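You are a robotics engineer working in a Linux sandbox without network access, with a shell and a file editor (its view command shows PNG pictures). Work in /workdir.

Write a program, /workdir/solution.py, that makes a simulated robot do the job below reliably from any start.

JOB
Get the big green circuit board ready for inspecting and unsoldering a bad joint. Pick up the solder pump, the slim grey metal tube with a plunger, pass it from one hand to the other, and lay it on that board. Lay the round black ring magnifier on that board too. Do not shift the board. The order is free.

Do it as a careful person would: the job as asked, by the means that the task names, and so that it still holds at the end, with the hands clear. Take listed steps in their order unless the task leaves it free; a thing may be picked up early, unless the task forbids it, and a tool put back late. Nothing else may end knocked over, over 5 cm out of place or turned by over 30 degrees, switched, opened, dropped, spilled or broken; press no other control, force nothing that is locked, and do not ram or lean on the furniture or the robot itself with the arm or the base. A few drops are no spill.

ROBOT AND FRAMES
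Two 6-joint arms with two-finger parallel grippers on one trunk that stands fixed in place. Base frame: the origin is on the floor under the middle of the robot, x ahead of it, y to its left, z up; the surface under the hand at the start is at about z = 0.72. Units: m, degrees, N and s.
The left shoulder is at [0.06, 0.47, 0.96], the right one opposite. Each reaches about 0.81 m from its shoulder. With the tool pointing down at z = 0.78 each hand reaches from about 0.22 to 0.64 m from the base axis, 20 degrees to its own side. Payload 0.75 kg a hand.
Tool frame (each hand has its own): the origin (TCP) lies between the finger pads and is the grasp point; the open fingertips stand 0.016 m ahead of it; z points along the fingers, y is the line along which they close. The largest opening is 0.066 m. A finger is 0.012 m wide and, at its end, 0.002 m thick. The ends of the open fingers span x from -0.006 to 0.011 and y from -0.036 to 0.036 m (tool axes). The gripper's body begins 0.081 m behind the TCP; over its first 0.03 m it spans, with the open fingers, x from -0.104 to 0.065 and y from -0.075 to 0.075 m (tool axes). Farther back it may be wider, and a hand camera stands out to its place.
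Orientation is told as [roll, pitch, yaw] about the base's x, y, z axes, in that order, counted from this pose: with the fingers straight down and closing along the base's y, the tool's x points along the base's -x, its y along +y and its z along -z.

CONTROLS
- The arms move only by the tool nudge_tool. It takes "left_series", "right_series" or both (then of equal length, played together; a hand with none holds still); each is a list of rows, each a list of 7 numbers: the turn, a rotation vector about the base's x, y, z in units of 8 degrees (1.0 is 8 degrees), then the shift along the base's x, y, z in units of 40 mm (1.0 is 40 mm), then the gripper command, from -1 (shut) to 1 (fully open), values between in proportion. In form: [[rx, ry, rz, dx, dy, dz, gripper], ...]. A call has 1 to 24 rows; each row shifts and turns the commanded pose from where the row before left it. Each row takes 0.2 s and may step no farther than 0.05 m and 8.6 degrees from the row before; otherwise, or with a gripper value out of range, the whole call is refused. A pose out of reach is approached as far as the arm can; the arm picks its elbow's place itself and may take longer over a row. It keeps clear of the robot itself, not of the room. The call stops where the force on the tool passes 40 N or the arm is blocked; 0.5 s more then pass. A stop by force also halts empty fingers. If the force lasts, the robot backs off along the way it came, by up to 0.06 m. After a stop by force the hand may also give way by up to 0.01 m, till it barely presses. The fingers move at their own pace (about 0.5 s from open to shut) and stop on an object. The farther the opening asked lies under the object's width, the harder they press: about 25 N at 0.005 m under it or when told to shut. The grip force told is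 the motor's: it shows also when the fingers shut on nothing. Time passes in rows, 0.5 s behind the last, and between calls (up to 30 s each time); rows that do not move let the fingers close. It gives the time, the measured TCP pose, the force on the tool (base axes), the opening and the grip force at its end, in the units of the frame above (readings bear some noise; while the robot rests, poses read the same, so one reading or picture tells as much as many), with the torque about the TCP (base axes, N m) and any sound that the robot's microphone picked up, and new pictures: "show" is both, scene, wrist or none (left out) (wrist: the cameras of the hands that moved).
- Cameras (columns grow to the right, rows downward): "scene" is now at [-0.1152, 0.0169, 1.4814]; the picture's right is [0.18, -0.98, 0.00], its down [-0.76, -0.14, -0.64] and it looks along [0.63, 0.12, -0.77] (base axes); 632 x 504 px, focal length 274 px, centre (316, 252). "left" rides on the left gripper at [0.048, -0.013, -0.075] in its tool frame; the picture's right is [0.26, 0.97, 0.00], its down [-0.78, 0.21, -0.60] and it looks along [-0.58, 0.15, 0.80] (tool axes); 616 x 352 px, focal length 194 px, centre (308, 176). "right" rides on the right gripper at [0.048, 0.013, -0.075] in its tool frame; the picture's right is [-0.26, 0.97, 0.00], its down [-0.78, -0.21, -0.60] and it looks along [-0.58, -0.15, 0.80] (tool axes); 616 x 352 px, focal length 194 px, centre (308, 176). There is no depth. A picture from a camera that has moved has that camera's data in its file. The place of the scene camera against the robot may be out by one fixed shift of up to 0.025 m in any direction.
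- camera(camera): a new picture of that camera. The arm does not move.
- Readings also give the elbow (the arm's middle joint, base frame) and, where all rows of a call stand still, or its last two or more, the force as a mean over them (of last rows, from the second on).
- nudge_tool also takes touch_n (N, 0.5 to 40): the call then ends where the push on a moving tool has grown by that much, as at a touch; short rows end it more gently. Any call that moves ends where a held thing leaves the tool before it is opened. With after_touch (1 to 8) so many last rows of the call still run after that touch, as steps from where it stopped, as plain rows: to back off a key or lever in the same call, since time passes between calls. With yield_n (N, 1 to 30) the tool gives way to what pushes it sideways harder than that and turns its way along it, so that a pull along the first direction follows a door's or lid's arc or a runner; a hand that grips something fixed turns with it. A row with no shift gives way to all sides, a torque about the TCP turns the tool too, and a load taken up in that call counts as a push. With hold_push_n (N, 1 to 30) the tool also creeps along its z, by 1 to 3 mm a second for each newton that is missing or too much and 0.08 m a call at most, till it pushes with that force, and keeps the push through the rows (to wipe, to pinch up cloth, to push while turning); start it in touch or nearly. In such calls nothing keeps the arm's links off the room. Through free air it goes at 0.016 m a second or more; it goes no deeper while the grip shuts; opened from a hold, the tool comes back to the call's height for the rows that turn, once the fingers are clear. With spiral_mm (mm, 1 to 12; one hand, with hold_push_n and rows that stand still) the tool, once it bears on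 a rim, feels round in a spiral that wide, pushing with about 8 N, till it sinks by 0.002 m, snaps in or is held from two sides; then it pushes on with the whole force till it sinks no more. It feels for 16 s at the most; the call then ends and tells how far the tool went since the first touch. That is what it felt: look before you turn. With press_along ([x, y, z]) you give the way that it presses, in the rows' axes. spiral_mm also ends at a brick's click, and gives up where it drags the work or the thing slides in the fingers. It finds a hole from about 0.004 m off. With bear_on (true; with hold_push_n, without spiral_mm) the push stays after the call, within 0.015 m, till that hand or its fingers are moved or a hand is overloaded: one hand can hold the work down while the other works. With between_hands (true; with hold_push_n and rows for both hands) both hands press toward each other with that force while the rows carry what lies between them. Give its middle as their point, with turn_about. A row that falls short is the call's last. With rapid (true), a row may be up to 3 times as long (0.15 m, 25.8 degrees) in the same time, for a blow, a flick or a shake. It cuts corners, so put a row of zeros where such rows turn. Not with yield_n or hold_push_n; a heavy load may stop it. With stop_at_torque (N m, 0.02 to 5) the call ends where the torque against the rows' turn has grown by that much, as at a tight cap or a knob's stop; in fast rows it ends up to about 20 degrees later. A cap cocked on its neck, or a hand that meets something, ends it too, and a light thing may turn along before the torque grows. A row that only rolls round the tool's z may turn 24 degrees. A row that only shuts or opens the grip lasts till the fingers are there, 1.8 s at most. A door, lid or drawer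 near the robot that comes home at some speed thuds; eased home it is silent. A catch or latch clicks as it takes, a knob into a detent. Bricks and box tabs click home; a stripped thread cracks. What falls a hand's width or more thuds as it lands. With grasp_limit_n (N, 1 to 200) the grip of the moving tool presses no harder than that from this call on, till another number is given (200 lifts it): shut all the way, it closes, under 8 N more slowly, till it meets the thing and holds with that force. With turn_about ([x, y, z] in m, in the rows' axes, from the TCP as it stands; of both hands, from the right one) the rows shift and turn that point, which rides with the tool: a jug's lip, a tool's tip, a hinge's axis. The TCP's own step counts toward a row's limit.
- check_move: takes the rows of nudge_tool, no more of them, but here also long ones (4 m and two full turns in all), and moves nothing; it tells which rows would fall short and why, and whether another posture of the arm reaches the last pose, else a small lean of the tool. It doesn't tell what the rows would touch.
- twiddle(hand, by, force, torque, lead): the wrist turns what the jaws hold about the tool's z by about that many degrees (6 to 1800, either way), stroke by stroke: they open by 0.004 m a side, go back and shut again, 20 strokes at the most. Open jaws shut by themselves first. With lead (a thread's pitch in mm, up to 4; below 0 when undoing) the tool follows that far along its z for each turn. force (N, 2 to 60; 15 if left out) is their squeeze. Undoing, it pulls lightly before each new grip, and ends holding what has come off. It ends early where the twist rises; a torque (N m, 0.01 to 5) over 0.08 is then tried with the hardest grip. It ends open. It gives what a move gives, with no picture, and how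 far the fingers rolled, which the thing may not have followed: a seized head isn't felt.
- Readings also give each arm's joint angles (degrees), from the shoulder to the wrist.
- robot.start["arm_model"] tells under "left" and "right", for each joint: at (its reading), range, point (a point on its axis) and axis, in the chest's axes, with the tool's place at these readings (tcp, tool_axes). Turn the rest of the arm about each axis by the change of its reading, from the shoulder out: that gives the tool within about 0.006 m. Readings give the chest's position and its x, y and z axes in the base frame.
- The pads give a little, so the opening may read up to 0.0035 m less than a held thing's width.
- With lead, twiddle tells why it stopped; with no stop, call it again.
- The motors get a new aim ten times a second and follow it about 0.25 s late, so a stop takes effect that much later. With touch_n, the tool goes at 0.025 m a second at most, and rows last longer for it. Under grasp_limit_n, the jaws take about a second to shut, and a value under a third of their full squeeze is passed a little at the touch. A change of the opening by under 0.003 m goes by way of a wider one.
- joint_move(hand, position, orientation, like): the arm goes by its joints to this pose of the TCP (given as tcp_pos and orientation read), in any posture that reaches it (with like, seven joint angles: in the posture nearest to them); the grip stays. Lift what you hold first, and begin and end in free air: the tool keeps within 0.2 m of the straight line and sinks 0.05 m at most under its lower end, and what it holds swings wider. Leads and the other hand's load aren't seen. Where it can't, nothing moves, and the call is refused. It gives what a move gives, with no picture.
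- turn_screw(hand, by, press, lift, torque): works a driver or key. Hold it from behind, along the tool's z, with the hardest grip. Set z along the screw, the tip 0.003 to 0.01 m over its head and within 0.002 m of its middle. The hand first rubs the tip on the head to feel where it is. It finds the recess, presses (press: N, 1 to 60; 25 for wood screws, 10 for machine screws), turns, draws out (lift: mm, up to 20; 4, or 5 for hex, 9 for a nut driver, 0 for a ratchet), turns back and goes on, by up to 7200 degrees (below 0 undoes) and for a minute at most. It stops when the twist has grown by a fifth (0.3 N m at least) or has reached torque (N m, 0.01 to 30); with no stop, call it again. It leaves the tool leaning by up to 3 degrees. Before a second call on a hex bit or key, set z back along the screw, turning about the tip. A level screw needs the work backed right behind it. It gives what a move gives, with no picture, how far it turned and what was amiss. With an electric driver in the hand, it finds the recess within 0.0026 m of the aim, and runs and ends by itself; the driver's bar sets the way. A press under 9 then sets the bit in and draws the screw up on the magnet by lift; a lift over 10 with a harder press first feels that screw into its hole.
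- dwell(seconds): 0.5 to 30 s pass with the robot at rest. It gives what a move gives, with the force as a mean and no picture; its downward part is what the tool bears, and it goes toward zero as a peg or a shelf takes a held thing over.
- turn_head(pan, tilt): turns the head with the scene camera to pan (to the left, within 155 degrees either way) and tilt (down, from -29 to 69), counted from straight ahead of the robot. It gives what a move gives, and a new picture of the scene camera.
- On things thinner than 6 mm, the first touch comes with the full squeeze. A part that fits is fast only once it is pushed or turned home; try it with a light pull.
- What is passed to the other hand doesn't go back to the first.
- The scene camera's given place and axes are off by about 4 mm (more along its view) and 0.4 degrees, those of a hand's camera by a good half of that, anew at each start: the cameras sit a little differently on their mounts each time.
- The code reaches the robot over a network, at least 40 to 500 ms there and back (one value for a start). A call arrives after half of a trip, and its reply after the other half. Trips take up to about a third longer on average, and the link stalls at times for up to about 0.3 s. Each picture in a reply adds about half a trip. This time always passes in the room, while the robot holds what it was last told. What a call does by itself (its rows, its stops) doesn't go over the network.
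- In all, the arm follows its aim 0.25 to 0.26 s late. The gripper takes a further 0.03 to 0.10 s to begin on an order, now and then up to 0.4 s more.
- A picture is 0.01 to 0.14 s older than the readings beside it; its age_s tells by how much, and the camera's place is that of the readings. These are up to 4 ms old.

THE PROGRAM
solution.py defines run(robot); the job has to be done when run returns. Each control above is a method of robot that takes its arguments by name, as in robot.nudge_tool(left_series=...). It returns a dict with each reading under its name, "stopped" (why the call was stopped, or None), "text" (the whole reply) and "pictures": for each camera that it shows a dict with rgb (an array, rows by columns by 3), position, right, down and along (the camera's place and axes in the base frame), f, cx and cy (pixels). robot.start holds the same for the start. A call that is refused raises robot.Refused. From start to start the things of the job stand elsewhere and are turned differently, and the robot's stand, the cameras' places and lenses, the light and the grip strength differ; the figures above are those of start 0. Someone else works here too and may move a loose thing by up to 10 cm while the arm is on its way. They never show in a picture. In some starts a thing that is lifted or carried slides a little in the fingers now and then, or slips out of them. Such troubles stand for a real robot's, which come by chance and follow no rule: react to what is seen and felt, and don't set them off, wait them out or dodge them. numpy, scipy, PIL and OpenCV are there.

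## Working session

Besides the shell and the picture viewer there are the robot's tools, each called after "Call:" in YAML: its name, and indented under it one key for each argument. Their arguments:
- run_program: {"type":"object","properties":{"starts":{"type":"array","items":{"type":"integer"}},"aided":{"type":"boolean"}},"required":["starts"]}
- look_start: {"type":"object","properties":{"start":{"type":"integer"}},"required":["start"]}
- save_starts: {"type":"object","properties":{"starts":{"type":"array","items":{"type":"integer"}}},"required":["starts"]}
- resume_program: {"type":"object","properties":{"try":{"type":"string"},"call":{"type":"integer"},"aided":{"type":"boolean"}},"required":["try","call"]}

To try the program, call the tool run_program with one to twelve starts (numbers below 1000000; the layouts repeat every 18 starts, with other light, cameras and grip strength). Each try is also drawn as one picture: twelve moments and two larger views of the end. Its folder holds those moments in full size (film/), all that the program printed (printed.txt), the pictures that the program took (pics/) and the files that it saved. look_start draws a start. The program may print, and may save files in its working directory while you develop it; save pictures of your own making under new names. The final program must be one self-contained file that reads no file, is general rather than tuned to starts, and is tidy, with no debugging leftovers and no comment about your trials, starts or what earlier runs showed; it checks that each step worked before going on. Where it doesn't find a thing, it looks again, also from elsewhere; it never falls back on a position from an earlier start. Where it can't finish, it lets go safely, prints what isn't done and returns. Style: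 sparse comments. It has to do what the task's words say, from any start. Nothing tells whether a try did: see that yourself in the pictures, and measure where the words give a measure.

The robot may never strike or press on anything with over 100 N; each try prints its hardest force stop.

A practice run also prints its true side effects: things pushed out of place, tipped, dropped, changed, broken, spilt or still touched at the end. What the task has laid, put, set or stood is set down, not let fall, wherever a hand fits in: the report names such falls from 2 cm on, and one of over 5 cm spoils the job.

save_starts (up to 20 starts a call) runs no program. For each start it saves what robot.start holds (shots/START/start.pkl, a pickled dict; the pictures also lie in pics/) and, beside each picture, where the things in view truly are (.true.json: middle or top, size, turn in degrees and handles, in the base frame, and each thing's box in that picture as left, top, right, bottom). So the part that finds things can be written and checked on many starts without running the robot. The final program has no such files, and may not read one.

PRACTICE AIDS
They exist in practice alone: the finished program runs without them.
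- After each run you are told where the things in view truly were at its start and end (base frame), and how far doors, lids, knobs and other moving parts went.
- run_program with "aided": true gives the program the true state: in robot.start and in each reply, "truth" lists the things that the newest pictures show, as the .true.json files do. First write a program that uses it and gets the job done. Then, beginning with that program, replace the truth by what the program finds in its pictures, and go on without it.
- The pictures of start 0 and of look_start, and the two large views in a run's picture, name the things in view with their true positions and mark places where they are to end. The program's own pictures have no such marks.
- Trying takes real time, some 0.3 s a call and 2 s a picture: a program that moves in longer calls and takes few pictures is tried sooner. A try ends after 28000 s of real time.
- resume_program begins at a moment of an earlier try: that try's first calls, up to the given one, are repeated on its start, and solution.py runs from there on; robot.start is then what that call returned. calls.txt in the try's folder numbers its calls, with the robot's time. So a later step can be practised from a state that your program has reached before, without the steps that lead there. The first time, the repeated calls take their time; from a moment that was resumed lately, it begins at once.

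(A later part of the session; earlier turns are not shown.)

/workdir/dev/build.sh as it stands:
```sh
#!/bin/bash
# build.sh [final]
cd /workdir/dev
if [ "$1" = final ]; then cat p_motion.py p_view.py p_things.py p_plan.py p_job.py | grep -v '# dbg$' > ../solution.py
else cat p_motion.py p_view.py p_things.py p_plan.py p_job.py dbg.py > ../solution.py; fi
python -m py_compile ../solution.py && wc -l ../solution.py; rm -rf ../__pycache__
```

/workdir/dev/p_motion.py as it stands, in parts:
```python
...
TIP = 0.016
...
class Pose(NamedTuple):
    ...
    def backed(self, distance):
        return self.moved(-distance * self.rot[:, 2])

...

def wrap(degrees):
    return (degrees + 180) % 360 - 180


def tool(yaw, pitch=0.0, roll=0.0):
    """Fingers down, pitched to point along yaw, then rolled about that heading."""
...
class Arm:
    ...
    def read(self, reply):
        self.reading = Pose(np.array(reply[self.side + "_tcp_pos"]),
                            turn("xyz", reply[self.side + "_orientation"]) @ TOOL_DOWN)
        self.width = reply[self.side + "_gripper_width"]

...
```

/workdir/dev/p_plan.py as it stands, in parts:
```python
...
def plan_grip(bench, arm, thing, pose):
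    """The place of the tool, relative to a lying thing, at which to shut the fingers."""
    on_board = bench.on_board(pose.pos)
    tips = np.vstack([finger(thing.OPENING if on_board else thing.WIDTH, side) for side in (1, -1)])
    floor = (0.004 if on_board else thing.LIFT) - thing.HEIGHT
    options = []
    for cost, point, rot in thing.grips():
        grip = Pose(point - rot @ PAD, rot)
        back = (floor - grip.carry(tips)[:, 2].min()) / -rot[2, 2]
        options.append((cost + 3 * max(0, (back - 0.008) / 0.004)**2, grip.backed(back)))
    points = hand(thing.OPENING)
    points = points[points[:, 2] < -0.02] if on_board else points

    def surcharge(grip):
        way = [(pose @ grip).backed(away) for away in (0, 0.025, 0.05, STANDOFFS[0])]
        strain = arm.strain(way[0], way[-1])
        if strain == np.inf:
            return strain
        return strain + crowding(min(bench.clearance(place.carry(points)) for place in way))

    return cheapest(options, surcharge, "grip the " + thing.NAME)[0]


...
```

```bash
cd /workdir/dev; cat p_job.py dbg.py lib.py show.py
```

```text
class Job:
    def __init__(self, robot):
        self.robot, self.body = robot, Body(robot)
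        self.arms = self.body.arms
        self.bench = None
        self.last_seen = {}
        self.taker = None

    def other(self, arm):
        return self.arms[arm is self.arms[0]]

    def travel(self, arm, goal, *via, show=None):
        """Takes the hand to goal, as high as it takes to keep it and its load clear on the way."""
        points, start = arm.bulk(), arm.place
        for height in np.arange(TABLE + 0.08, TABLE + 0.34, 0.02):
            stops = [place.raised(height) for place in (start, *via, goal)]
            way = [place for a, b in zip(stops, stops[1:]) for place in arm.between(a, b, np.linspace(0, 1, 9))]
            swept = np.vstack([place.carry(points) for place in way])
            if swept[:, 2].min() > TABLE + 0.05 and self.bench.clearance(swept) > 0.035:
                break
        if stops[0].pos[2] > start.pos[2] + 0.005:
            self.body.move(arm, stops[0].moved(0.015 * UP))
        down = [goal] if stops[-1].pos[2] > goal.pos[2] else []
        return self.body.move(arm, *stops[1:], *down, show=show)

    @staticmethod
    def home(arm):
        side = SIDES[arm.side]
        return Pose(np.array([0.36, 0.36 * side, 1.02]), tool(-10 * side, 0, -30 * side))

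    def park(self, arm):
        arm.opening = 0 if arm.thing else OPEN
        if np.linalg.norm(arm.place.pos - self.home(arm).pos) > 0.06:
            self.travel(arm, self.home(arm))

    def find_board(self):
        reply = self.body.play({arm: arm.path(arm.aim, self.home(arm), 0.03) for arm in self.arms}, "wrist")
        places = lattice([0.25, -0.4, TABLE + Board.HEIGHT], [0.75, 0.4, TABLE + Board.HEIGHT], 0.015)
        for pan, tilt in ((0, 48), (-15, 40), (15, 56)):
            view = View(self.robot.turn_head(pan=pan, tilt=tilt)["pictures"]["scene"])
            fits = [Fit(view, Board, Pose(guess.pos, guess.rot @ turn("ZYX", [flip, *Board.SLOPE])),
                        ways([0.012, 0.012, 0.005], [0.5, 0.5, 3]))
                    for guess in view.scan(Board, places, 0.015, 2) for flip in (0, 180)]
            fit = max(fits, key=lambda fit: fit.score, default=None)
            print('board', [round(f.score, 2) for f in fits])  # dbg
            if fit and fit.score > 0.45:
                self.bench = Bench(Pose(np.r_[fit.pose.pos[:2], TABLE + Board.HEIGHT],
                                        turn("ZYX", [azimuth(fit.pose.rot[:, 0]), *Board.SLOPE])))
                for arm in self.arms:
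                    self.look(arm, reply)
                return
        raise Trouble("the circuit board is not to be seen")

    def look(self, arm, reply):
        """The view from this hand, after gauging the arm against the board where that shows."""
        view, board = View(reply["pictures"][arm.side], arm), self.bench.board
        if view.score(Board, board.pos[None], board.rot[None])[1][0] > 0.2:
            doubt = arm.doubt()
            fit = Fit(view, Board, board, levered(doubt, board.pos - arm.place.pos))
            good = fit.score > 0.45 and fit.seen > 0.2
            if good:
                arm.gauge(board @ fit.pose.inverse() @ arm.place, doubt.T @ fit.variance @ doubt)
                view.aim()
            dbg(self, view, Board, fit, good)  # dbg
        return view

    def sight(self, view, thing, pose):
        """The fit of a thing that should lie about there."""
        guess = self.bench.lying(thing, pose.pos, azimuth(pose.rot[:, 0]))
        doubt = ways([0.004, 0.004, 0.001], [0, 0, 5])
        if view.arm:
            doubt = np.vstack([doubt, levered(view.arm.doubt(), guess.pos - view.arm.place.pos)])
        fit = Fit(view, thing, guess, doubt)
        dbg(self, view, thing, fit, fit.merit > 0.35)  # dbg
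        return fit

    def upright(self, view, thing, fit):
        if fit and fit.merit > 0.35 and fit.seen > 0.4:
            self.last_seen[thing] = fit.pose.pos
            return Pose(fit.pose.pos, self.bench.lying(thing, fit.pose.pos, thing.heading(view, fit.pose)).rot)

    def spot(self, view, thing, middle):
        """The pose of a thing anywhere round that point in a hand's view, or None."""
        guesses = view.scan(thing, self.bench.places(thing, middle, np.array([0.2, 0.2])), thing.SPACING, 3)
        fits = [self.sight(view, thing, guess) for guess in guesses]
        return self.upright(view, thing, max(fits, key=lambda fit: fit.merit, default=None))

    def hints(self, thing):
        """Points worth a close look: where it was last, what the head sees, then all over the bench."""
        if thing in self.last_seen:
            yield self.last_seen.pop(thing)
        board = self.bench.board
        for pan, tilt in ((0, 48), (10, 56)):
            for arm in self.arms:
                self.park(arm)
            view = View(self.robot.turn_head(pan=pan, tilt=tilt)["pictures"]["scene"])
            places = self.bench.places(thing, np.array([0.46, 0]), np.array([0.24, 0.56]))
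            fits = [self.sight(view, thing, guess) for guess in view.scan(thing, places, thing.SPACING, 4)]
            for fit in sorted(fits, key=lambda fit: -fit.merit)[:2]:
                yield fit.pose.pos
            yield board.carry(thing.SPOT)
        for y, x in product((-0.36, -0.2, 0.2, 0.36), (0.33, 0.45, 0.57)):
            yield np.array([x, y, TABLE])

    def reacher(self, thing, point):
        """The arm on that side; once the pump is passed, the taker keeps it as far as it reaches."""
        def distance(arm):
            return np.linalg.norm((point - arm.shoulder)[:2])

        if thing is Pump and self.taker:
            return self.taker if distance(self.taker) < 0.7 else self.other(self.taker)
        return min(self.arms, key=distance)

    def find(self, thing):
        for hint in self.hints(thing):
            arm = self.reacher(thing, hint)
            self.park(self.other(arm))
            arm.opening = OPEN
            try:
                place = plan_look(self.bench, arm, self.bench.lying(thing, hint, 0).pos)
            except Trouble:
                continue
            pose = self.spot(self.look(arm, self.travel(arm, place, show="wrist")), thing, hint)
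            if pose:
                return self.reacher(thing, pose.pos), pose
        raise Trouble("the " + thing.NAME + " is not to be seen")

    def pick(self, arm, thing, pose):
        """Closes in on the thing, looking again at each stage since it may be moved, and lifts it."""
        self.park(self.other(arm))
        grip = plan_grip(self.bench, arm, thing, pose)
        arm.opening = thing.OPENING
        for standoff in STANDOFFS:
            place = (pose @ grip).backed(standoff)
            if standoff == STANDOFFS[0]:
                reply = self.travel(arm, place, show="wrist")
            else:
                reply = self.body.close_in(arm, place, show="wrist")
            view = self.look(arm, reply)
            fit = self.sight(view, thing, pose)
            before, pose = pose, self.upright(view, thing, fit)
            if not pose or np.linalg.norm((pose.pos - before.pos)[:2]) > 0.008 + standoff / 4:
                raise Trouble("the " + thing.NAME + " is no longer where it was")
            if thing is Ring:
                pose = Pose(pose.pos, before.rot)
            if standoff == STANDOFFS[0]:
                grip = plan_grip(self.bench, arm, thing, pose)
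        place = pose @ grip
        for _ in range(2):
            self.body.close_in(arm, place, step=0.006)
            miss = arm.place.local(place.pos)
            print('  grip miss', np.round(miss * 1000, 1))  # dbg
            if miss[2] < 0.002:
                break
        if miss[2] > 0.006:
            raise Trouble("the fingers met something on the way down")
        self.body.jaws(arm, 0)
        if not thing.GRIPS[0] < arm.width < thing.GRIPS[1]:
            raise Trouble("the fingers missed the " + thing.NAME)
        hold = arm.place.inverse() @ pose
        arm.thing, arm.hold = thing, Pose(hold.pos * [1, 0, 1], hold.rot)
        out = np.zeros(3) if self.bench.on_board(pose.pos) else plan_way_out(self.bench, arm)
        if out.any():
            self.body.rise(arm, 0.008 * UP)
            self.body.close_in(arm, place.moved(0.01 * UP + out))
            self.body.close_in(arm, arm.place.moved(0.04 * UP))
        else:
            self.body.rise(arm, 0.04 * UP)

    def check_hold(self, arm, reply):
        """Measures how the thing sits in the fingers."""
        view, thing = self.look(arm, reply), arm.thing
        if arm.width < 0.003:
            raise Trouble("the " + thing.NAME + " slipped out")
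        guess = arm.place @ arm.hold
        self.last_seen[thing] = guess.pos
        doubt = ways([0.006, 0.0015, 0.003], [1.5, 7, 1.5], arm.place.rot)
        fit = Fit(view, thing, guess, levered(doubt, guess.pos - arm.place.pos))
        dbg(self, view, thing, fit, fit.score > 0.4, arm)  # dbg
        if fit.score > 0.4:
            arm.hold = arm.place.inverse() @ fit.pose

    def hand_over(self, giver):
        taker = self.other(giver)
        self.check_hold(giver, self.robot.camera(camera=giver.side))
        give, grip = plan_meeting(self.bench, giver, taker)
        self.check_hold(giver, self.travel(giver, give, show="wrist"))
        pump = giver.place @ giver.hold
        taker.opening = 0.05
        self.travel(taker, (pump @ grip).backed(0.12))
        for standoff in (0.07, 0.03, 0.008):
            view = self.look(taker, self.body.close_in(taker, (pump @ grip).backed(standoff), show="wrist"))
            doubt = ways([0.003 + standoff / 20] * 3, [0, 2.5, 2.5], pump.rot)
            fit = Fit(view, Pump, pump, doubt)
            dbg(self, view, Pump, fit, fit.score > 0.35)  # dbg
            if fit.score > 0.35:
                pump = fit.pose
            elif standoff > 0.05:
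                raise Trouble("the taking hand does not see the solder pump")
        self.body.close_in(taker, pump @ grip, step=0.006)
        print('  take miss', np.round(taker.place.local((pump @ grip).pos) * 1000, 1))  # dbg
        self.body.jaws(taker, 0)
        if not Pump.GRIPS[0] < taker.width < Pump.GRIPS[1]:
            raise Trouble("the taking hand missed the solder pump")
        taker.thing, taker.hold, giver.thing = Pump, taker.place.inverse() @ pump, None
        self.taker = taker
        self.body.jaws(giver, 0.05)
        self.body.close_in(giver, giver.place.backed(0.09), step=0.02)
        self.park(giver)

    def lay(self, arm, ground, spots, *via):
        """Lowers the thing by sight till it all but touches, so that nothing presses on the ground."""
        thing = arm.thing
        self.check_hold(arm, self.robot.camera(camera=arm.side))
        rest = plan_rest(self.bench, arm, ground, spots)
        self.check_hold(arm, self.travel(arm, rest.moved(0.045 * UP), *(Pose(p, rest.rot) for p in via), show="wrist"))
        rest = plan_rest(self.bench, arm, ground, spots)
        self.check_hold(arm, self.body.close_in(arm, rest.moved(0.025 * UP), show="wrist"))
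        for _ in range(8):
            gap = ground.local(arm.place.carry(arm.bulk()))[:, 2].min()
            print('  gap %.1f' % (gap * 1000))  # dbg
            if gap < GAP + 0.001:
                break
            down = min(gap - GAP, max(0.7 * (gap - GAP), 0.004))
            self.check_hold(arm, self.body.close_in(arm, arm.place.moved(-down * UP), step=0.006, show="wrist"))
        else:
            raise Trouble("the " + thing.NAME + " does not come down")
        pose = arm.place @ arm.hold
        self.body.jaws(arm, arm.width + RELEASE)
        arm.thing = None
        view = self.look(arm, self.body.rise(arm, 0.06 * UP, show="wrist"))
        return self.upright(view, thing, self.sight(view, thing, pose)) or self.spot(view, thing, pose.pos)

    def lay_on_board(self, arm):
        thing, board = arm.thing, self.bench.board
        spots = [(0, thing.SPOT)] + [(0.5 + 40 * np.linalg.norm(spot - thing.SPOT), spot) for spot in Board.BORNE]
        round_tub = board.local(arm.place.pos)[1] > 0.1
        via = [np.r_[board.carry([-0.17, 0.17, 0])[:2], TABLE]] * bool(round_tub)
        pose = self.lay(arm, board, spots, *via)
        if not pose or not self.bench.on_board(pose.carry(thing.MIDDLE), 0.015):
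            raise Trouble("the " + thing.NAME + " does not lie on the board")
        self.bench.laid[thing] = pose

    def recover(self):
        """Takes the hands back into free air; a hand that holds nothing opens."""
        for arm in sorted(self.arms, key=lambda arm: bool(arm.thing)):
            if arm.thing and arm.width < 0.003:
                self.last_seen[arm.thing], arm.thing = arm.place.pos, None
            if not arm.thing and arm.opening == 0:
                self.body.jaws(arm, max(arm.width + RELEASE, 0.036))
            if arm.place.pos[2] < TABLE + 0.22:
                self.body.rise(arm, 0.05 * (UP if arm.thing else -arm.place.rot[:, 2]))

    def put(self, thing):
        """Brings the thing onto the board, taking up the work wherever a mishap has left it."""
        arm = next((arm for arm in self.arms if arm.thing), None)
        if not arm:
            arm, pose = self.find(thing)
            self.pick(arm, thing, pose)
        if thing is Pump and arm is not self.taker:
            self.hand_over(arm)
            arm = self.taker
        self.lay_on_board(arm)

    def work(self):
        self.find_board()
        for thing in (Pump, Ring):
            for _ in range(8):
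                try:
                    self.put(thing)
                    break
                except Trouble as trouble:
                    print("Trying again:", trouble)
                    self.recover()
        for arm in self.arms:
            self.park(arm)


def run(robot):
    robot = Rec(robot)  # dbg
    job = Job(robot)
    try:
        job.work()
    except Trouble as trouble:
        print("Stopped:", trouble)
    finally:  # dbg
        dbg_end(job)  # dbg
    for thing in (Pump, Ring):
        if not job.bench or thing not in job.bench.laid:
            print("Not done: the", thing.NAME, "does not lie on the board.")


import pickle
from PIL import Image
_TILES = []
class Rec:
    def __init__(s,robot):
        s._r=robot; s.start=robot.start; s.Refused=robot.Refused; s.log=[('start',{},robot.start)]; s.fits=[]
    def __getattr__(s,n):
        f=getattr(s._r,n)
        def g(**k):
            r=f(**k); s.log.append((n,k,r)); return r
        return g
    def truth(s,name):
        for _,_,r in s.log[::-1]:
            for t in (r.get('truth') or []):
                if t['name']==name: return t
def dbg(job, view, shape, fit, good, held=None):
    k=len(job.robot.log)-1; arm=view.arm; side=arm.side if arm else 'scene'
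    txt='%d %s %s %.2f/%.2f/%.2f%s'%(k,side[0],shape.NAME.split()[-1][:4],fit.score,fit.merit,fit.seen,'' if good else ' BAD')
    if shape is Board: more='bias %s skew %s sd %s'%(np.round(arm.bias*1000,1),np.round(Rot.from_matrix(arm.skew).as_rotvec(degrees=True),1),np.round(np.sqrt(np.diag(arm.variance))[:3]*1000,1))
    elif held: h=arm.place.inverse()@fit.pose; more='hold %s pitch %.1f w %.1f'%(np.round(h.local(PAD+[0,0,TIP])*1000 if 0 else h.pos*1000,1),shape.pitch(h),arm.width*1000)
    else: more='at %s yaw %.0f d %s'%(np.round(fit.pose.pos*1000),azimuth(fit.pose.rot[:,0]),np.round((fit.pose.pos-fit.guess.pos)*1000,1))
    print(txt,more)
    pose=job.bench.board if shape is Board and good else fit.pose
    px,_,w=view.outline(shape,pose.pos[None],pose.rot[None])
    job.robot.fits.append(dict(k=k,side=side,shape=shape.NAME,txt=txt,px=px[0][w[0]>0],good=good,pose=tuple(pose),guess=tuple(fit.guess),doubt=fit.doubt,place=tuple(arm.place) if arm else None,score=fit.score,held=bool(held)))
def dbg_end(job):
    pickle.dump(job.robot.log,open('log.pkl','wb')); pickle.dump((job.robot.fits,tuple(job.bench.board) if job.bench else None),open('fits.pkl','wb'))
import pickle,json,glob,os,time,sys
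from PIL import Image
for _f in ('p_motion','p_view','p_things','p_plan','p_job','dbg'):
    exec(compile(open(f'/workdir/dev/{_f}.py').read(),_f+'.py','exec'))
np.set_printoptions(precision=4,suppress=True,linewidth=200)
def start(i): return pickle.load(open(f'/workdir/shots/{i}/start.pkl','rb'))
def truth(i):
    T={}
    for c in ('scene','left','right'):
        for t in json.load(open(f'/workdir/shots/{i}/pics/000_{c}.true.json'))['things']: T.setdefault(t['name'],t)
    return T
def rundir(run): return sorted(glob.glob(f'/workdir/runs/*{run}'))[-1]
def loadlog(run): return [e[-1] for e in pickle.load(open(rundir(run)+'/log.pkl','rb'))]
def loadfits(run): return pickle.load(open(rundir(run)+'/fits.pkl','rb'))
def armat(log,k,side):
    a=Arm(side,log[0])
    a.read(next(r for r in log[k::-1] if side+'_tcp_pos' in r)); return a
def tru(log,k,name):
    for r in log[k::-1]:
        for t in r.get('truth') or []:
            if t['name']==name: return t
def dots(o,px,col,scale=1):
    for p in px:
        if abs(p).max()<3000: cv2.circle(o,tuple(int(x) for x in ((p+.5)*scale-.5)*8),7,col,-1,cv2.LINE_AA,3)
def draw(pic,view,items,gamma=0.7,scale=1,crop=None,label=''):
    o=(255*(pic['rgb']/255.)**gamma).astype('u1')
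    m=view.image[...,3]<0.5; o[m]=o[m]*0.7+np.array([0,0,60])
    o=cv2.resize(o,None,fx=scale,fy=scale,interpolation=cv2.INTER_CUBIC)
    for shape,pose,col in items:
        px,n,w=view.outline(shape,pose[0][None],pose[1][None]); dots(o,px[0][w[0]>0],col,scale)
    if crop is not None:
        c=view.project(crop[0])*scale; o=cv2.getRectSubPix(o,(crop[1],crop[1]),tuple(float(x) for x in np.round(c)))
    cv2.putText(o,label,(3,o.shape[0]-5),0,0.45,(255,255,0),1)
    return o
def sheet(ims,cols,out='/workdir/dev/m.png'):
    h=max(i.shape[0] for i in ims); w=max(i.shape[1] for i in ims)
    W=np.zeros((h*((len(ims)+cols-1)//cols),w*cols,3),'u1')
    for k,i in enumerate(ims): W[k//cols*h:k//cols*h+i.shape[0],k%cols*w:k%cols*w+i.shape[1]]=i
    Image.fromarray(W).save(out)
# show.py run first last : wrist pictures with the fitted outlines
from lib import *
run=sys.argv[1]; ks=[int(x) for x in sys.argv[2:]]
log=loadlog(run); fits,_=loadfits(run); ims=[]
for k in (range(ks[0],ks[1]+1) if len(ks)==2 else ks):
    for side,pic in (log[k].get('pictures') or {}).items() if k<len(log) else []:
        o=np.ascontiguousarray((255*(pic['rgb']/255.)**0.7).astype('u1')); y=14
        mine=[f for f in fits if f['k']==k and f['side']==side]
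        for f in mine: dots(o,f['px'],(255,0,0) if f['good'] else (0,0,255))
        if side=='scene': o=np.ascontiguousarray(o[100:452,8:624])
        for t in [f['txt'] for f in mine] or [f'{k} {side}']: cv2.putText(o,t,(3,352-y),0,0.5,(255,255,0),1); y+=16
        ims.append(o)
sheet(ims[:15],3)
```

```bash
cd /workdir/dev; python - <<'E'
s=open('p_plan.py').read()
s=s.replace("options.append((cost + 3 * max(0, (back - 0.008) / 0.004)**2, grip.backed(back)))","shallow = max(0, back - (TIP - thing.HEIGHT + thing.LIFT + 0.002))\n        options.append((cost + 3 * (shallow / 0.004)**2, grip.backed(back)))")
open('p_plan.py','w').write(s)
s=open('p_motion.py').read()
s=s.replace('''def wrap(degrees):
    return (degrees + 180) % 360 - 180


''','')
open('p_motion.py','w').write(s)
E
grep -n "wrap" p_*.py t.py | head; cat t.py; ./build.sh
```

```text
from lib import *
print(len(hand(0.04)))
for i in range(18):
    s=start(i); T=truth(i); c=np.array(T['green circuit board']['centre'])
    bench=Bench(Pose(np.r_[c[:2],0.801],turn('ZYX',[-16,1,2.5])))
    L,R=Arm('left',s),Arm('right',s)
    import io,contextlib
    out=[]; t0=time.time()
    def ang(rot):
        e=Rot.from_matrix(rot@TOOL_DOWN).as_euler('ZXY',degrees=True); return '(%4.0f p%3.0f r%3.0f)'%(e[0],-e[2],e[1])
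    buf=io.StringIO()
    with contextlib.redirect_stdout(buf):
      for arm,thing in ((R,Pump),(L,Ring)):
        t=T[thing.NAME]; pose=bench.lying(thing,np.array(t['centre']),t['yaw']+(180 if thing is Pump else 158))
        try:
            plan_look(bench,arm,pose.pos)
            g=plan_grip(bench,arm,thing,pose); place=pose@g
            out.append(ang(g.rot if thing is Pump else place.rot)+' c%.0f sl%.0f'%(1000*bench.clearance(place.carry(hand(thing.OPENING))),arm.slack(place)))
            arm.reading=place; arm.thing=thing; arm.hold=g.inverse()
            out.append('out %.0f'%(1000*np.linalg.norm(plan_way_out(bench,arm))))
            if thing is Pump:
                give,grip=plan_meeting(bench,R,L); take=give@R.hold@grip
                out.append('meet'+ang(take.rot)+'z%.3f'%take.pos[2]); L.thing=Pump; L.hold=grip.inverse(); arm=L
            spots=[(0,thing.SPOT)]+[(0.5+40*np.linalg.norm(spot-thing.SPOT),spot) for spot in Board.BORNE]
            rest=plan_rest(bench,arm,bench.board,spots); p=rest@arm.hold
            out.append('lay'+ang(bench.board.rot.T@rest.rot)+str(np.round(bench.board.local(p.carry(thing.MIDDLE))*1000).astype(int)))
            bench.laid[thing]=p; L.thing=None
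        except Trouble as e: out.append(str(e))
    print(i,*out,'|',*[l.split()[-1] for l in buf.getvalue().splitlines()],'t%.1f'%(time.time()-t0))
1081 ../solution.py
```

Call:
run_program:
  starts: [36]
  aided: true

```text
start 36: the program ran to its end; ended at 267 s after 103 calls; force stops 0; side effects: none; picture: runs/008_start36/film.png
truly, at the start (base frame, m): solder pump middle [0.512, -0.298, 0.73], turned 157.0 degrees; green circuit board middle [0.553, -0.017, 0.785], turned -106.0 degrees; ring magnifier middle [0.55, 0.215, 0.728], turned -40.0 degrees; blue film capacitor middle [0.54, 0.081, 0.752], turned -49.0 degrees; black eight microfarad capacitor middle [0.529, 0.075, 0.733], turned -89.0 degrees; open parts tub middle [0.57, 0.05, 0.755], turned -90.0 degrees; black point-three microfarad capacitor middle [0.571, 0.081, 0.732], turned -87.0 degrees; brown four microfarad capacitor middle [0.62, 0.086, 0.755], turned -17.0 degrees; brown five microfarad capacitor middle [0.617, 0.077, 0.734], turned -9.0 degrees; solder pump plunger middle [0.588, -0.33, 0.73], slid to -0.0 (shut 0.0, open 0.032); black wire offcut middle [0.673, -0.164, 0.726]; hand coil of solder middle [0.729, -0.181, 0.728], turned -78.0 degrees; long-nose pliers handle middle [0.74, 0.071, 0.732], turned to -0.0 degrees (shut 0.0, open 32.0); long-nose pliers middle [0.754, 0.083, 0.732], turned 92.0 degrees
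truly, at the end (base frame, m): solder pump middle [0.516, 0.034, 0.813], turned 139.0 degrees; green circuit board middle [0.553, -0.017, 0.785], turned -107.0 degrees; ring magnifier middle [0.426, 0.011, 0.81], turned 69.0 degrees; brown four microfarad capacitor middle [0.62, 0.086, 0.755], turned -17.0 degrees; open parts tub middle [0.57, 0.05, 0.755], turned -90.0 degrees
truly, parts that move: solder pump plunger slides from 0 (shut) to 32 (open) mm: -0 at the start, -0 to -0 on the way, -0 at the end; long-nose pliers handle turns from 0 (shut) to 32 (open) degrees: -0 at the start, -0 to -0 on the way, -0 at the end; solder pump button slides from 0 (shut) to 3 (open) mm: -0 at the start, -0 to -0 on the way, -0 at the end; wire strippers handle turns from 0 (shut) to 32 (open) degrees: -0 at the start, -0 to -0 on the way, -0 at the end
.8  -3.9]
81 s magn 0.82/0.78/1.00 at [446. 252. 728.] yaw -0 d [-1.5  0.  -0.1]
81 s magn 0.70/0.50/1.00 at [ 226. -333.  728.] yaw -0 d [ 1.9 -0.8  0.1]
81 s magn 0.80/0.49/1.00 at [ 391. -527.  728.] yaw 0 d [-1.2  1.  -0.1]
81 s magn 0.68/0.39/1.00 at [295. 417. 728.] yaw -0 d [-1.2 -3.1 -0.1]
   plan look there cost 2.80
82 l boar 0.61/0.21/0.25 bias [-18.2   6.4   3.3] skew [ 5.   1.5 -7.6] sd [6.6 5.9 4.9]
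82 l magn 0.77/0.73/1.00 at [436. 257. 732.] yaw -0 d [-2.6  1.4  3.7]
82 l magn 0.55/0.31/0.53 BAD at [318. 109. 728.] yaw -0 d [-0.4  0.6 -0.2]
82 l magn 0.62/0.33/0.72 BAD at [317.  65. 726.] yaw 0 d [ 2.2 -2.6 -2.4]
   plan grip the ring magnifier cost 0.00
84 l magn 0.81/0.76/1.00 at [434. 256. 731.] yaw 114 d [-1.6 -1.7  3.5]
   plan grip the ring magnifier cost 0.00
85 l magn 0.76/0.67/1.00 at [438. 252. 733.] yaw 114 d [ 3.4 -3.4  4.9]
86 l magn 0.73/0.63/1.00 at [439. 250. 732.] yaw 114 d [ 0.9 -2.   4. ]
  grip miss [-0.2  0.6  0.9]
   plan lift it clear cost 0.00
90 l magn 0.68/0.50/0.90 hold [ 2.1 -0.  11.2] pitch 18.6 w 52.7
   plan lay the ring magnifier cost 0.01
93 l boar 0.49/-0.04/0.56 bias [-18.6   5.9   2.7] skew [ 5.   0.4 -3.2] sd [0.5 1.5 0.8]
93 l magn 0.81/0.38/0.90 hold [ 2.5  0.6 12.1] pitch 19.1 w 52.0
   plan lay the ring magnifier cost 0.01
94 l boar 0.60/0.12/0.48 bias [-19.8   7.3   2.3] skew [ 4.8  0.2 -3.2] sd [0.4 1.1 0.6]
94 l magn 0.82/0.43/0.90 hold [ 1.6  0.4 13.4] pitch 17.3 w 52.0
  gap 23.5
95 l boar 0.66/0.16/0.48 bias [-20.3   7.6   2.1] skew [ 4.3 -0.5 -3.4] sd [0.4 1.2 0.5]
95 l magn 0.79/0.38/0.87 hold [ 2.5  1.1 12. ] pitch 17.2 w 52.0
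  gap 11.3
96 l boar 0.70/0.22/0.47 bias [-20.8   7.9   2.2] skew [ 3.8 -0.8 -3.6] sd [0.5 1.3 0.6]
96 l magn 0.76/0.33/0.89 hold [ 2.8  0.3 11.5] pitch 19.2 w 52.0
  gap 7.4
97 l boar 0.75/0.26/0.46 bias [-19.9   9.6   2.1] skew [ 3.7 -1.1 -3.6] sd [0.4 1.3 0.5]
97 l magn 0.76/0.30/0.89 hold [ 2.9  0.1 10.6] pitch 19.9 w 52.0
  gap 5.4
98 l boar 0.75/0.25/0.45 bias [-19.6  10.3   2.1] skew [ 3.6 -1.  -3.8] sd [0.4 1.3 0.3]
98 l magn 0.76/0.33/0.90 hold [ 2.7  0.2 11.3] pitch 19.6 w 52.0
  gap 4.3
99 l boar 0.69/0.19/0.45 bias [-18.9   9.2   3.4] skew [ 3.5 -0.2 -3.4] sd [0.5 1.3 0.4]
99 l magn 0.76/0.35/0.87 hold [ 2.8  0.5 11.3] pitch 19.7 w 52.0
  gap 3.9
101 l boar 0.59/0.05/0.63 bias [-19.    9.8  -0.3] skew [ 2.9 -1.3 -3.3] sd [0.4 0.8 0.3]
101 l magn 0.78/0.48/1.00 at [410.  19. 812.] yaw -133 d [2.2 0.7 1.4]
Not done: the solder pump does not lie on the board.
```

```bash
cd /workdir; cut -c1-170 runs/008_start36/printed.txt | head -150
```

```text
board [np.float64(0.59), np.float64(0.48), np.float64(0.3), np.float64(0.4)]
2 l boar 0.62/0.08/0.43 bias [-20.   -1.6  -1.1] skew [ 2.8 -0.8 -2.8] sd [5.1 4.6 5.3]
2 r boar 0.81/0.39/0.67 bias [-11.3  22.    5. ] skew [ 1.4 -3.2  1.8] sd [3.7 2.8 3.4]
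3 s pump 0.80/0.73/1.00 at [ 497. -287.  730.] yaw -24 d [-1.6 -0.2 -0.1]
3 s pump 0.69/0.66/1.00 at [ 535. -305.  730.] yaw 154 d [1.7 3.  0. ]
3 s pump 0.48/0.40/1.00 at [583. -14. 810.] yaw -0 d [0.9 0.8 0.1]
3 s pump 0.66/0.40/1.00 at [652. 555. 730.] yaw 29 d [0.9 1.8 0.1]
   plan look there cost 2.80
4 r pump 0.77/0.67/1.00 at [ 504. -281.  738.] yaw -24 d [ 0.8 -0.3  7.8]
4 r pump 0.64/0.55/1.00 at [ 538. -294.  726.] yaw 156 d [-13.5   6.9  -3.6]
4 r pump 0.29/0.10/0.86 BAD at [ 593. -321.  729.] yaw 154 d [-0.2  1.  -1.4]
   plan grip the solder pump cost 0.03
5 r pump 0.77/0.61/0.92 at [ 504. -278.  740.] yaw -25 d [-0.1  2.8 10.4]
   plan grip the solder pump cost 0.03
6 r pump 0.75/0.55/0.83 at [ 503. -276.  740.] yaw -24 d [-1.4  1.3  9.9]
7 r pump 0.68/0.50/0.78 at [ 503. -276.  739.] yaw -25 d [0.2 0.1 8.7]
  grip miss [ 0.3  1.4 -1.1]
   plan lift it clear cost 0.03
11 r pump 0.67/0.47/0.53 hold [27.   0.8  5.1] pitch -0.5 w 18.0
   plan bring the hands together cost 2.81
13 r boar 0.40/-0.01/0.38 BAD bias [-11.3  22.    5. ] skew [ 1.4 -3.2  1.8] sd [3.7 2.8 3.4]
13 r pump 0.73/0.35/0.53 hold [28.4  1.3  9.2] pitch -3.3 w 18.0
15 l boar 0.39/-0.04/0.66 BAD bias [-20.   -1.6  -1.1] skew [ 2.8 -0.8 -2.8] sd [5.1 4.6 5.3]
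15 l pump 0.56/0.19/1.00 at [471.  27. 873.] yaw -14 d [-0.3 -4.  12.1]
16 l boar 0.45/0.00/0.60 bias [-23.6   8.8  -1.8] skew [ 2.5 -1.7 -3.6] sd [0.5 1.  1.6]
16 l pump 0.61/0.17/1.00 at [472.  27. 868.] yaw -17 d [ 0.2  0.6 -4.9]
17 l boar 0.44/-0.10/0.53 BAD bias [-23.6   8.8  -1.8] skew [ 2.5 -1.7 -3.6] sd [0.5 1.  1.6]
17 l pump 0.60/0.13/1.00 at [472.  26. 868.] yaw -18 d [ 0.  -1.1  0.2]
  take miss [ 1.5 -0.4  0.1]
Trying again: the taking hand missed the solder pump
23 r boar 0.58/0.16/0.32 bias [-7.9  9.7  0.4] skew [-1.9 -3.7 -2.1] sd [1.1 3.3 3.5]
23 r pump 0.69/0.24/0.51 hold [29.   1.   7.7] pitch -0.8 w 18.0
   plan bring the hands together cost 2.82
24 r boar 0.51/0.18/0.39 bias [-7.9  5.  -2.7] skew [-1.2 -3.7 -2.5] sd [0.9 2.  2.1]
24 r pump 0.74/0.36/0.51 hold [28.6  1.   8.6] pitch -1.0 w 18.0
26 l boar 0.55/0.03/0.64 bias [-22.4   8.5  -2.6] skew [ 2.3 -1.9 -3.1] sd [0.9 0.7 1.3]
26 l pump 0.69/0.34/1.00 at [472.  21. 872.] yaw -21 d [-2.7 -3.8  1.2]
27 l boar 0.43/-0.06/0.60 BAD bias [-22.4   8.5  -2.6] skew [ 2.3 -1.9 -3.1] sd [0.9 0.7 1.3]
27 l pump 0.68/0.37/1.00 at [472.  21. 871.] yaw -21 d [-0.  -0.2 -0.8]
28 l boar 0.41/-0.06/0.55 BAD bias [-22.4   8.5  -2.6] skew [ 2.3 -1.9 -3.1] sd [0.9 0.7 1.3]
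28 l pump 0.68/0.28/1.00 at [473.  20. 871.] yaw -21 d [ 0.8 -0.7 -0.5]
  take miss [-1.1  0.7  0.6]
34 l boar 0.38/-0.13/0.33 BAD bias [-22.4   8.5  -2.6] skew [ 2.3 -1.9 -3.1] sd [0.9 0.7 1.3]
34 l pump 0.72/0.25/0.58 hold [-17.4   0.4  13.7] pitch 12.7 w 20.1
   plan lay the solder pump cost 0.23
35 l boar 0.49/0.14/0.29 bias [-25.6  12.1  -2.3] skew [ 4.1  4.6 -6.9] sd [1.1 2.6 2.9]
35 l pump 0.71/0.26/0.58 hold [-18.3   0.2  12.8] pitch 10.5 w 20.1
   plan lay the solder pump cost 0.11
36 l boar 0.47/0.12/0.21 bias [-25.   12.8  -1.4] skew [ 3.   2.7 -6.8] sd [2.2 2.2 2.6]
36 l pump 0.71/0.32/0.60 hold [-18.1   0.8  13.5] pitch 12.1 w 20.1
  gap 18.1
37 l boar 0.47/0.12/0.20 BAD bias [-25.   12.8  -1.4] skew [ 3.   2.7 -6.8] sd [2.2 2.2 2.6]
37 l pump 0.70/0.36/0.60 hold [-18.    0.5  12.5] pitch 9.3 w 20.1
  gap 10.1
38 l pump 0.67/0.33/0.60 hold [-18.    0.4  12.6] pitch 7.9 w 20.1
  gap 7.8
39 l pump 0.68/0.29/0.58 hold [-17.7   0.2  12.9] pitch 7.4 w 20.1
  gap 7.5
40 l pump 0.68/0.33/0.58 hold [-18.3   0.2  12.9] pitch 7.2 w 20.1
  gap 4.4
41 l pump 0.69/0.34/0.58 hold [-18.2   0.1  12.9] pitch 6.9 w 20.1
  gap 3.5
43 l boar 0.30/-0.14/0.40 BAD bias [-25.   12.8  -1.4] skew [ 3.   2.7 -6.8] sd [2.2 2.2 2.6]
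43 l pump 0.69/0.25/1.00 BAD at [486.  46. 812.] yaw -45 d [-0.6  4.6 -1.2]
43 l pump 0.42/0.25/0.48 BAD at [580. -88. 808.] yaw -151 d [-3.4 -4.6  0.5]
43 l pump 0.55/0.33/0.64 BAD at [ 681. -162.  733.] yaw -166 d [ 0.8 -2.6  2.9]
43 l pump 0.59/0.20/0.79 BAD at [490.  29. 814.] yaw -45 d [ 3.3 -4.1  0.6]
Trying again: the solder pump does not lie on the board
   plan look there cost 3.21
45 l boar 0.56/0.10/0.63 bias [-18.6   8.3   4.5] skew [ 4.2 -0.4 -4.4] sd [1.6 1.5 2.2]
45 l pump 0.49/0.37/0.45 at [397. -26. 730.] yaw -166 d [-0.3  1.9 -0.1]
45 l pump 0.52/0.33/1.00 BAD at [ 688. -155.  728.] yaw 151 d [ 1.2  4.8 -1.6]
45 l pump 0.59/0.33/0.62 BAD at [666.  63. 730.] yaw -18 d [-0.5  1.6  0. ]
Trying again: found no way to grip the solder pump
   plan look there cost 2.90
47 l boar 0.68/0.17/0.62 bias [-17.5  11.4  -0.1] skew [ 2.6 -1.3 -3.5] sd [0.4 0.9 0.5]
47 l pump 0.42/0.25/0.53 BAD at [598. -75. 808.] yaw -13 d [ 0.7 -0.3  0.4]
47 l pump 0.39/0.20/0.55 BAD at [467.  54. 814.] yaw -17 d [ 1.  -1.4 -0.1]
47 l pump 0.30/-0.13/0.55 BAD at [ 324. -122.  729.] yaw -92 d [ 2.8  1.5 -0.5]
49 s pump 0.59/0.44/1.00 at [519.  19. 812.] yaw -44 d [ 0.1 -1.6  0. ]
49 s pump 0.68/0.43/1.00 at [679. 536. 730.] yaw 27 d [-0.2  3.8  0.1]
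49 s pump 0.15/-0.21/1.00 BAD at [ 697. -557.  730.] yaw -31 d [-2.7 -3.7 -0. ]
49 s pump 0.59/0.39/1.00 at [493.  55. 814.] yaw -74 d [ 1.6 -0.1  0.1]
   plan look there cost 3.72
50 l boar 0.63/0.20/0.60 bias [-17.1  10.6  -0.7] skew [ 2.6 -1.  -3.6] sd [1.5 1.3 1.4]
50 l pump 0.52/0.32/1.00 BAD at [ 693. -158.  730.] yaw 151 d [ 1.5  2.6 -0.4]
50 l pump 0.60/0.38/1.00 at [580. -36. 809.] yaw 151 d [-1.1  0.9 -0.4]
50 l pump 0.47/0.20/1.00 BAD at [624. -74. 807.] yaw 165 d [ 1.4  3.9 -0.5]
   plan grip the solder pump cost 20.10
53 r boar 0.71/0.35/0.37 bias [-19.9  11.2  -2.9] skew [ 1.6 -0.7  3.5] sd [0.7 1.9 1.6]
53 r pump 0.41/0.03/0.69 BAD at [584. -31. 810.] yaw 151 d [3.4 5.1 1. ]
Trying again: the solder pump is no longer where it was
   plan look there cost 3.72
55 r boar 0.67/0.21/0.61 bias [-16.2   9.9  -3. ] skew [ 2.3 -1.3  3.7] sd [1.  1.4 1.1]
55 r pump 0.52/0.36/1.00 at [781.  30. 730.] yaw 72 d [ 0.3 -2.8 -0.4]
55 r pump 0.46/0.32/1.00 BAD at [764. -30. 729.] yaw 74 d [-2.4 -1.1 -1.2]
55 r pump 0.57/0.25/0.43 BAD at [672. 160. 732.] yaw 122 d [1.8 3.  1.9]
Trying again: found no way to grip the solder pump
   plan look there cost 8.58
57 r boar 0.64/0.11/0.28 bias [-12.7   6.5   0.1] skew [ 0.6 -1.9  2. ] sd [2.4 2.8 1.4]
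57 r pump 0.69/0.58/0.90 at [921. 181. 732.] yaw 88 d [ 2.2 -1.4  1.9]
57 r pump 0.67/0.56/0.71 at [925. 231. 730.] yaw -104 d [-0.3  0.3  0.2]
57 r pump 0.66/0.49/1.00 at [985. 143. 732.] yaw 178 d [ 4.3 -5.   1.9]
Trying again: found no way to grip the solder pump
60 s pump 0.61/0.45/1.00 at [519.  20. 812.] yaw -42 d [ 0.3 -0.7  0. ]
60 s pump 0.69/0.44/1.00 at [680. 540. 730.] yaw 28 d [1.1 1.1 0.1]
60 s pump 0.59/0.38/1.00 at [493.  56. 814.] yaw -74 d [1.5 0.2 0.1]
60 s pump 0.52/0.37/1.00 at [582. -12. 810.] yaw 2 d [0.1 2.4 0. ]
   plan look there cost 3.72
61 l boar 0.62/0.15/0.60 bias [-16.8  10.7  -0.9] skew [ 2.5 -1.  -3.6] sd [1.3 1.1 1.2]
61 l pump 0.61/0.31/1.00 BAD at [624. -74. 730.] yaw -5 d [ 0.6  2.7 -0.3]
61 l pump 0.59/0.35/1.00 BAD at [581. -36. 809.] yaw 151 d [-0.7  0.1 -0.1]
61 l pump 0.58/0.32/1.00 BAD at [ 678. -149.  729.] yaw -16 d [ 0.   3.9 -1.4]
   plan look there cost 3.21
63 l pump 0.36/0.19/0.45 BAD at [766. 644. 733.] yaw 90 d [2.6 0.7 2.7]
63 l pump 0.38/0.07/0.60 BAD at [568. 727. 732.] yaw 164 d [-2.3  0.9  1.5]
63 l pump 0.15/-0.05/1.00 BAD at [808. 629. 734.] yaw -165 d [ 3.1 -1.   4. ]
   plan look there cost 3.21
65 l boar 0.64/0.17/0.60 bias [-15.9  10.8  -0.8] skew [ 2.4 -0.8 -3.4] sd [1.4 1.2 1.2]
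65 l pump 0.60/0.32/1.00 BAD at [618. -65. 729.] yaw -2 d [ 0.5  4.5 -0.7]
65 l pump 0.50/0.32/1.00 BAD at [ 688. -151.  730.] yaw 151 d [ 1.1  2.  -0.4]
65 l pump 0.49/0.34/0.48 BAD at [403. -19. 730.] yaw -179 d [-0.9  2.2 -0.2]
67 s pump 0.62/0.47/1.00 at [517.  13. 812.] yaw 135 d [-1.8 -1.  -0.1]
67 s pump 0.59/0.39/1.00 at [492.  55. 814.] yaw -74 d [ 0.6 -0.8  0. ]
67 s pump 0.67/0.36/1.00 at [ 694. -560.  730.] yaw -40 d [ 0.9 -0.   0.1]
67 s pump 0.60/0.32/1.00 BAD at [227. 119. 730.] yaw -92 d [ 0.2 -0.5  0. ]
   plan look there cost 3.72
68 l boar 0.63/0.21/0.61 bias [-17.   11.3  -1.3] skew [ 2.5 -0.8 -3.6] sd [1.2 1.1 1.1]
68 l pump 0.52/0.21/1.00 BAD at [560. -23. 811.] yaw -33 d [ 1.6 -0.4  0.4]
68 l pump 0.53/0.35/1.00 BAD at [ 671. -145.  730.] yaw -28 d [2.4 1.5 0.4]
68 l pump 0.46/0.22/1.00 BAD at [623. -74. 807.] yaw 166 d [ 2.4  3.6 -0.2]
   plan look there cost 3.21
69 l boar 0.60/0.13/0.72 bias [-16.   11.2  -1.2] skew [ 2.1 -1.  -3.5] sd [1.3 1.  1.4]
69 l pump 0.60/0.32/0.55 BAD at [685.  50. 730.] yaw -15 d [-0.6  2.7 -0.3]
69 l pump 0.61/0.31/0.53 BAD at [438.  60. 730.] yaw 164 d [ 1.5 -1.2  0. ]
69 l pump 0.62/0.36/1.00 at [623. -79. 731.] yaw 0 d [ 0.1 -2.5  0.8]
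Trying again: found no way to grip the solder pump
   plan look there cost 3.75
71 r boar 0.63/0.18/0.33 bias [-16.1  12.2  -2.5] skew [ 0.7 -2.1  3.1] sd [0.6 0.8 1.9]
71 r pump 0.56/0.41/1.00 at [825.  87. 732.] yaw -107 d [1.5 0.1 1.5]
71 r pump 0.57/0.41/1.00 at [816.  46. 730.] yaw 73 d [-0.4  0.5 -0.2]
71 r pump 0.55/0.25/0.91 BAD at [805. 123. 734.] yaw 136 d [2.8 2.4 3.6]
Trying again: found no way to grip the solder pump
74 s magn 0.84/0.79/1.00 at [537. 220. 728.] yaw -0 d [-2.8  0.  -0.2]
74 s magn 0.68/0.39/1.00 at [243. 489. 728.] yaw 0 d [-1.2  0.7 -0. ]
74 s magn 0.80/0.49/1.00 at [ 391. -528.  728.] yaw 0 d [-1.5 -0.  -0.1]
74 s magn 0.67/0.49/1.00 at [ 225. -333.  728.] yaw -0 d [ 1.  -1.1  0.1]
   plan look there cost 2.80
75 l magn 0.82/0.76/1.00 at [533. 223. 731.] yaw 0 d [-2.2 -0.5  2.8]
75 l magn 0.57/0.17/0.64 BAD at [633.  91. 728.] yaw -3 d [-13.2 -13.5   0. ]
```

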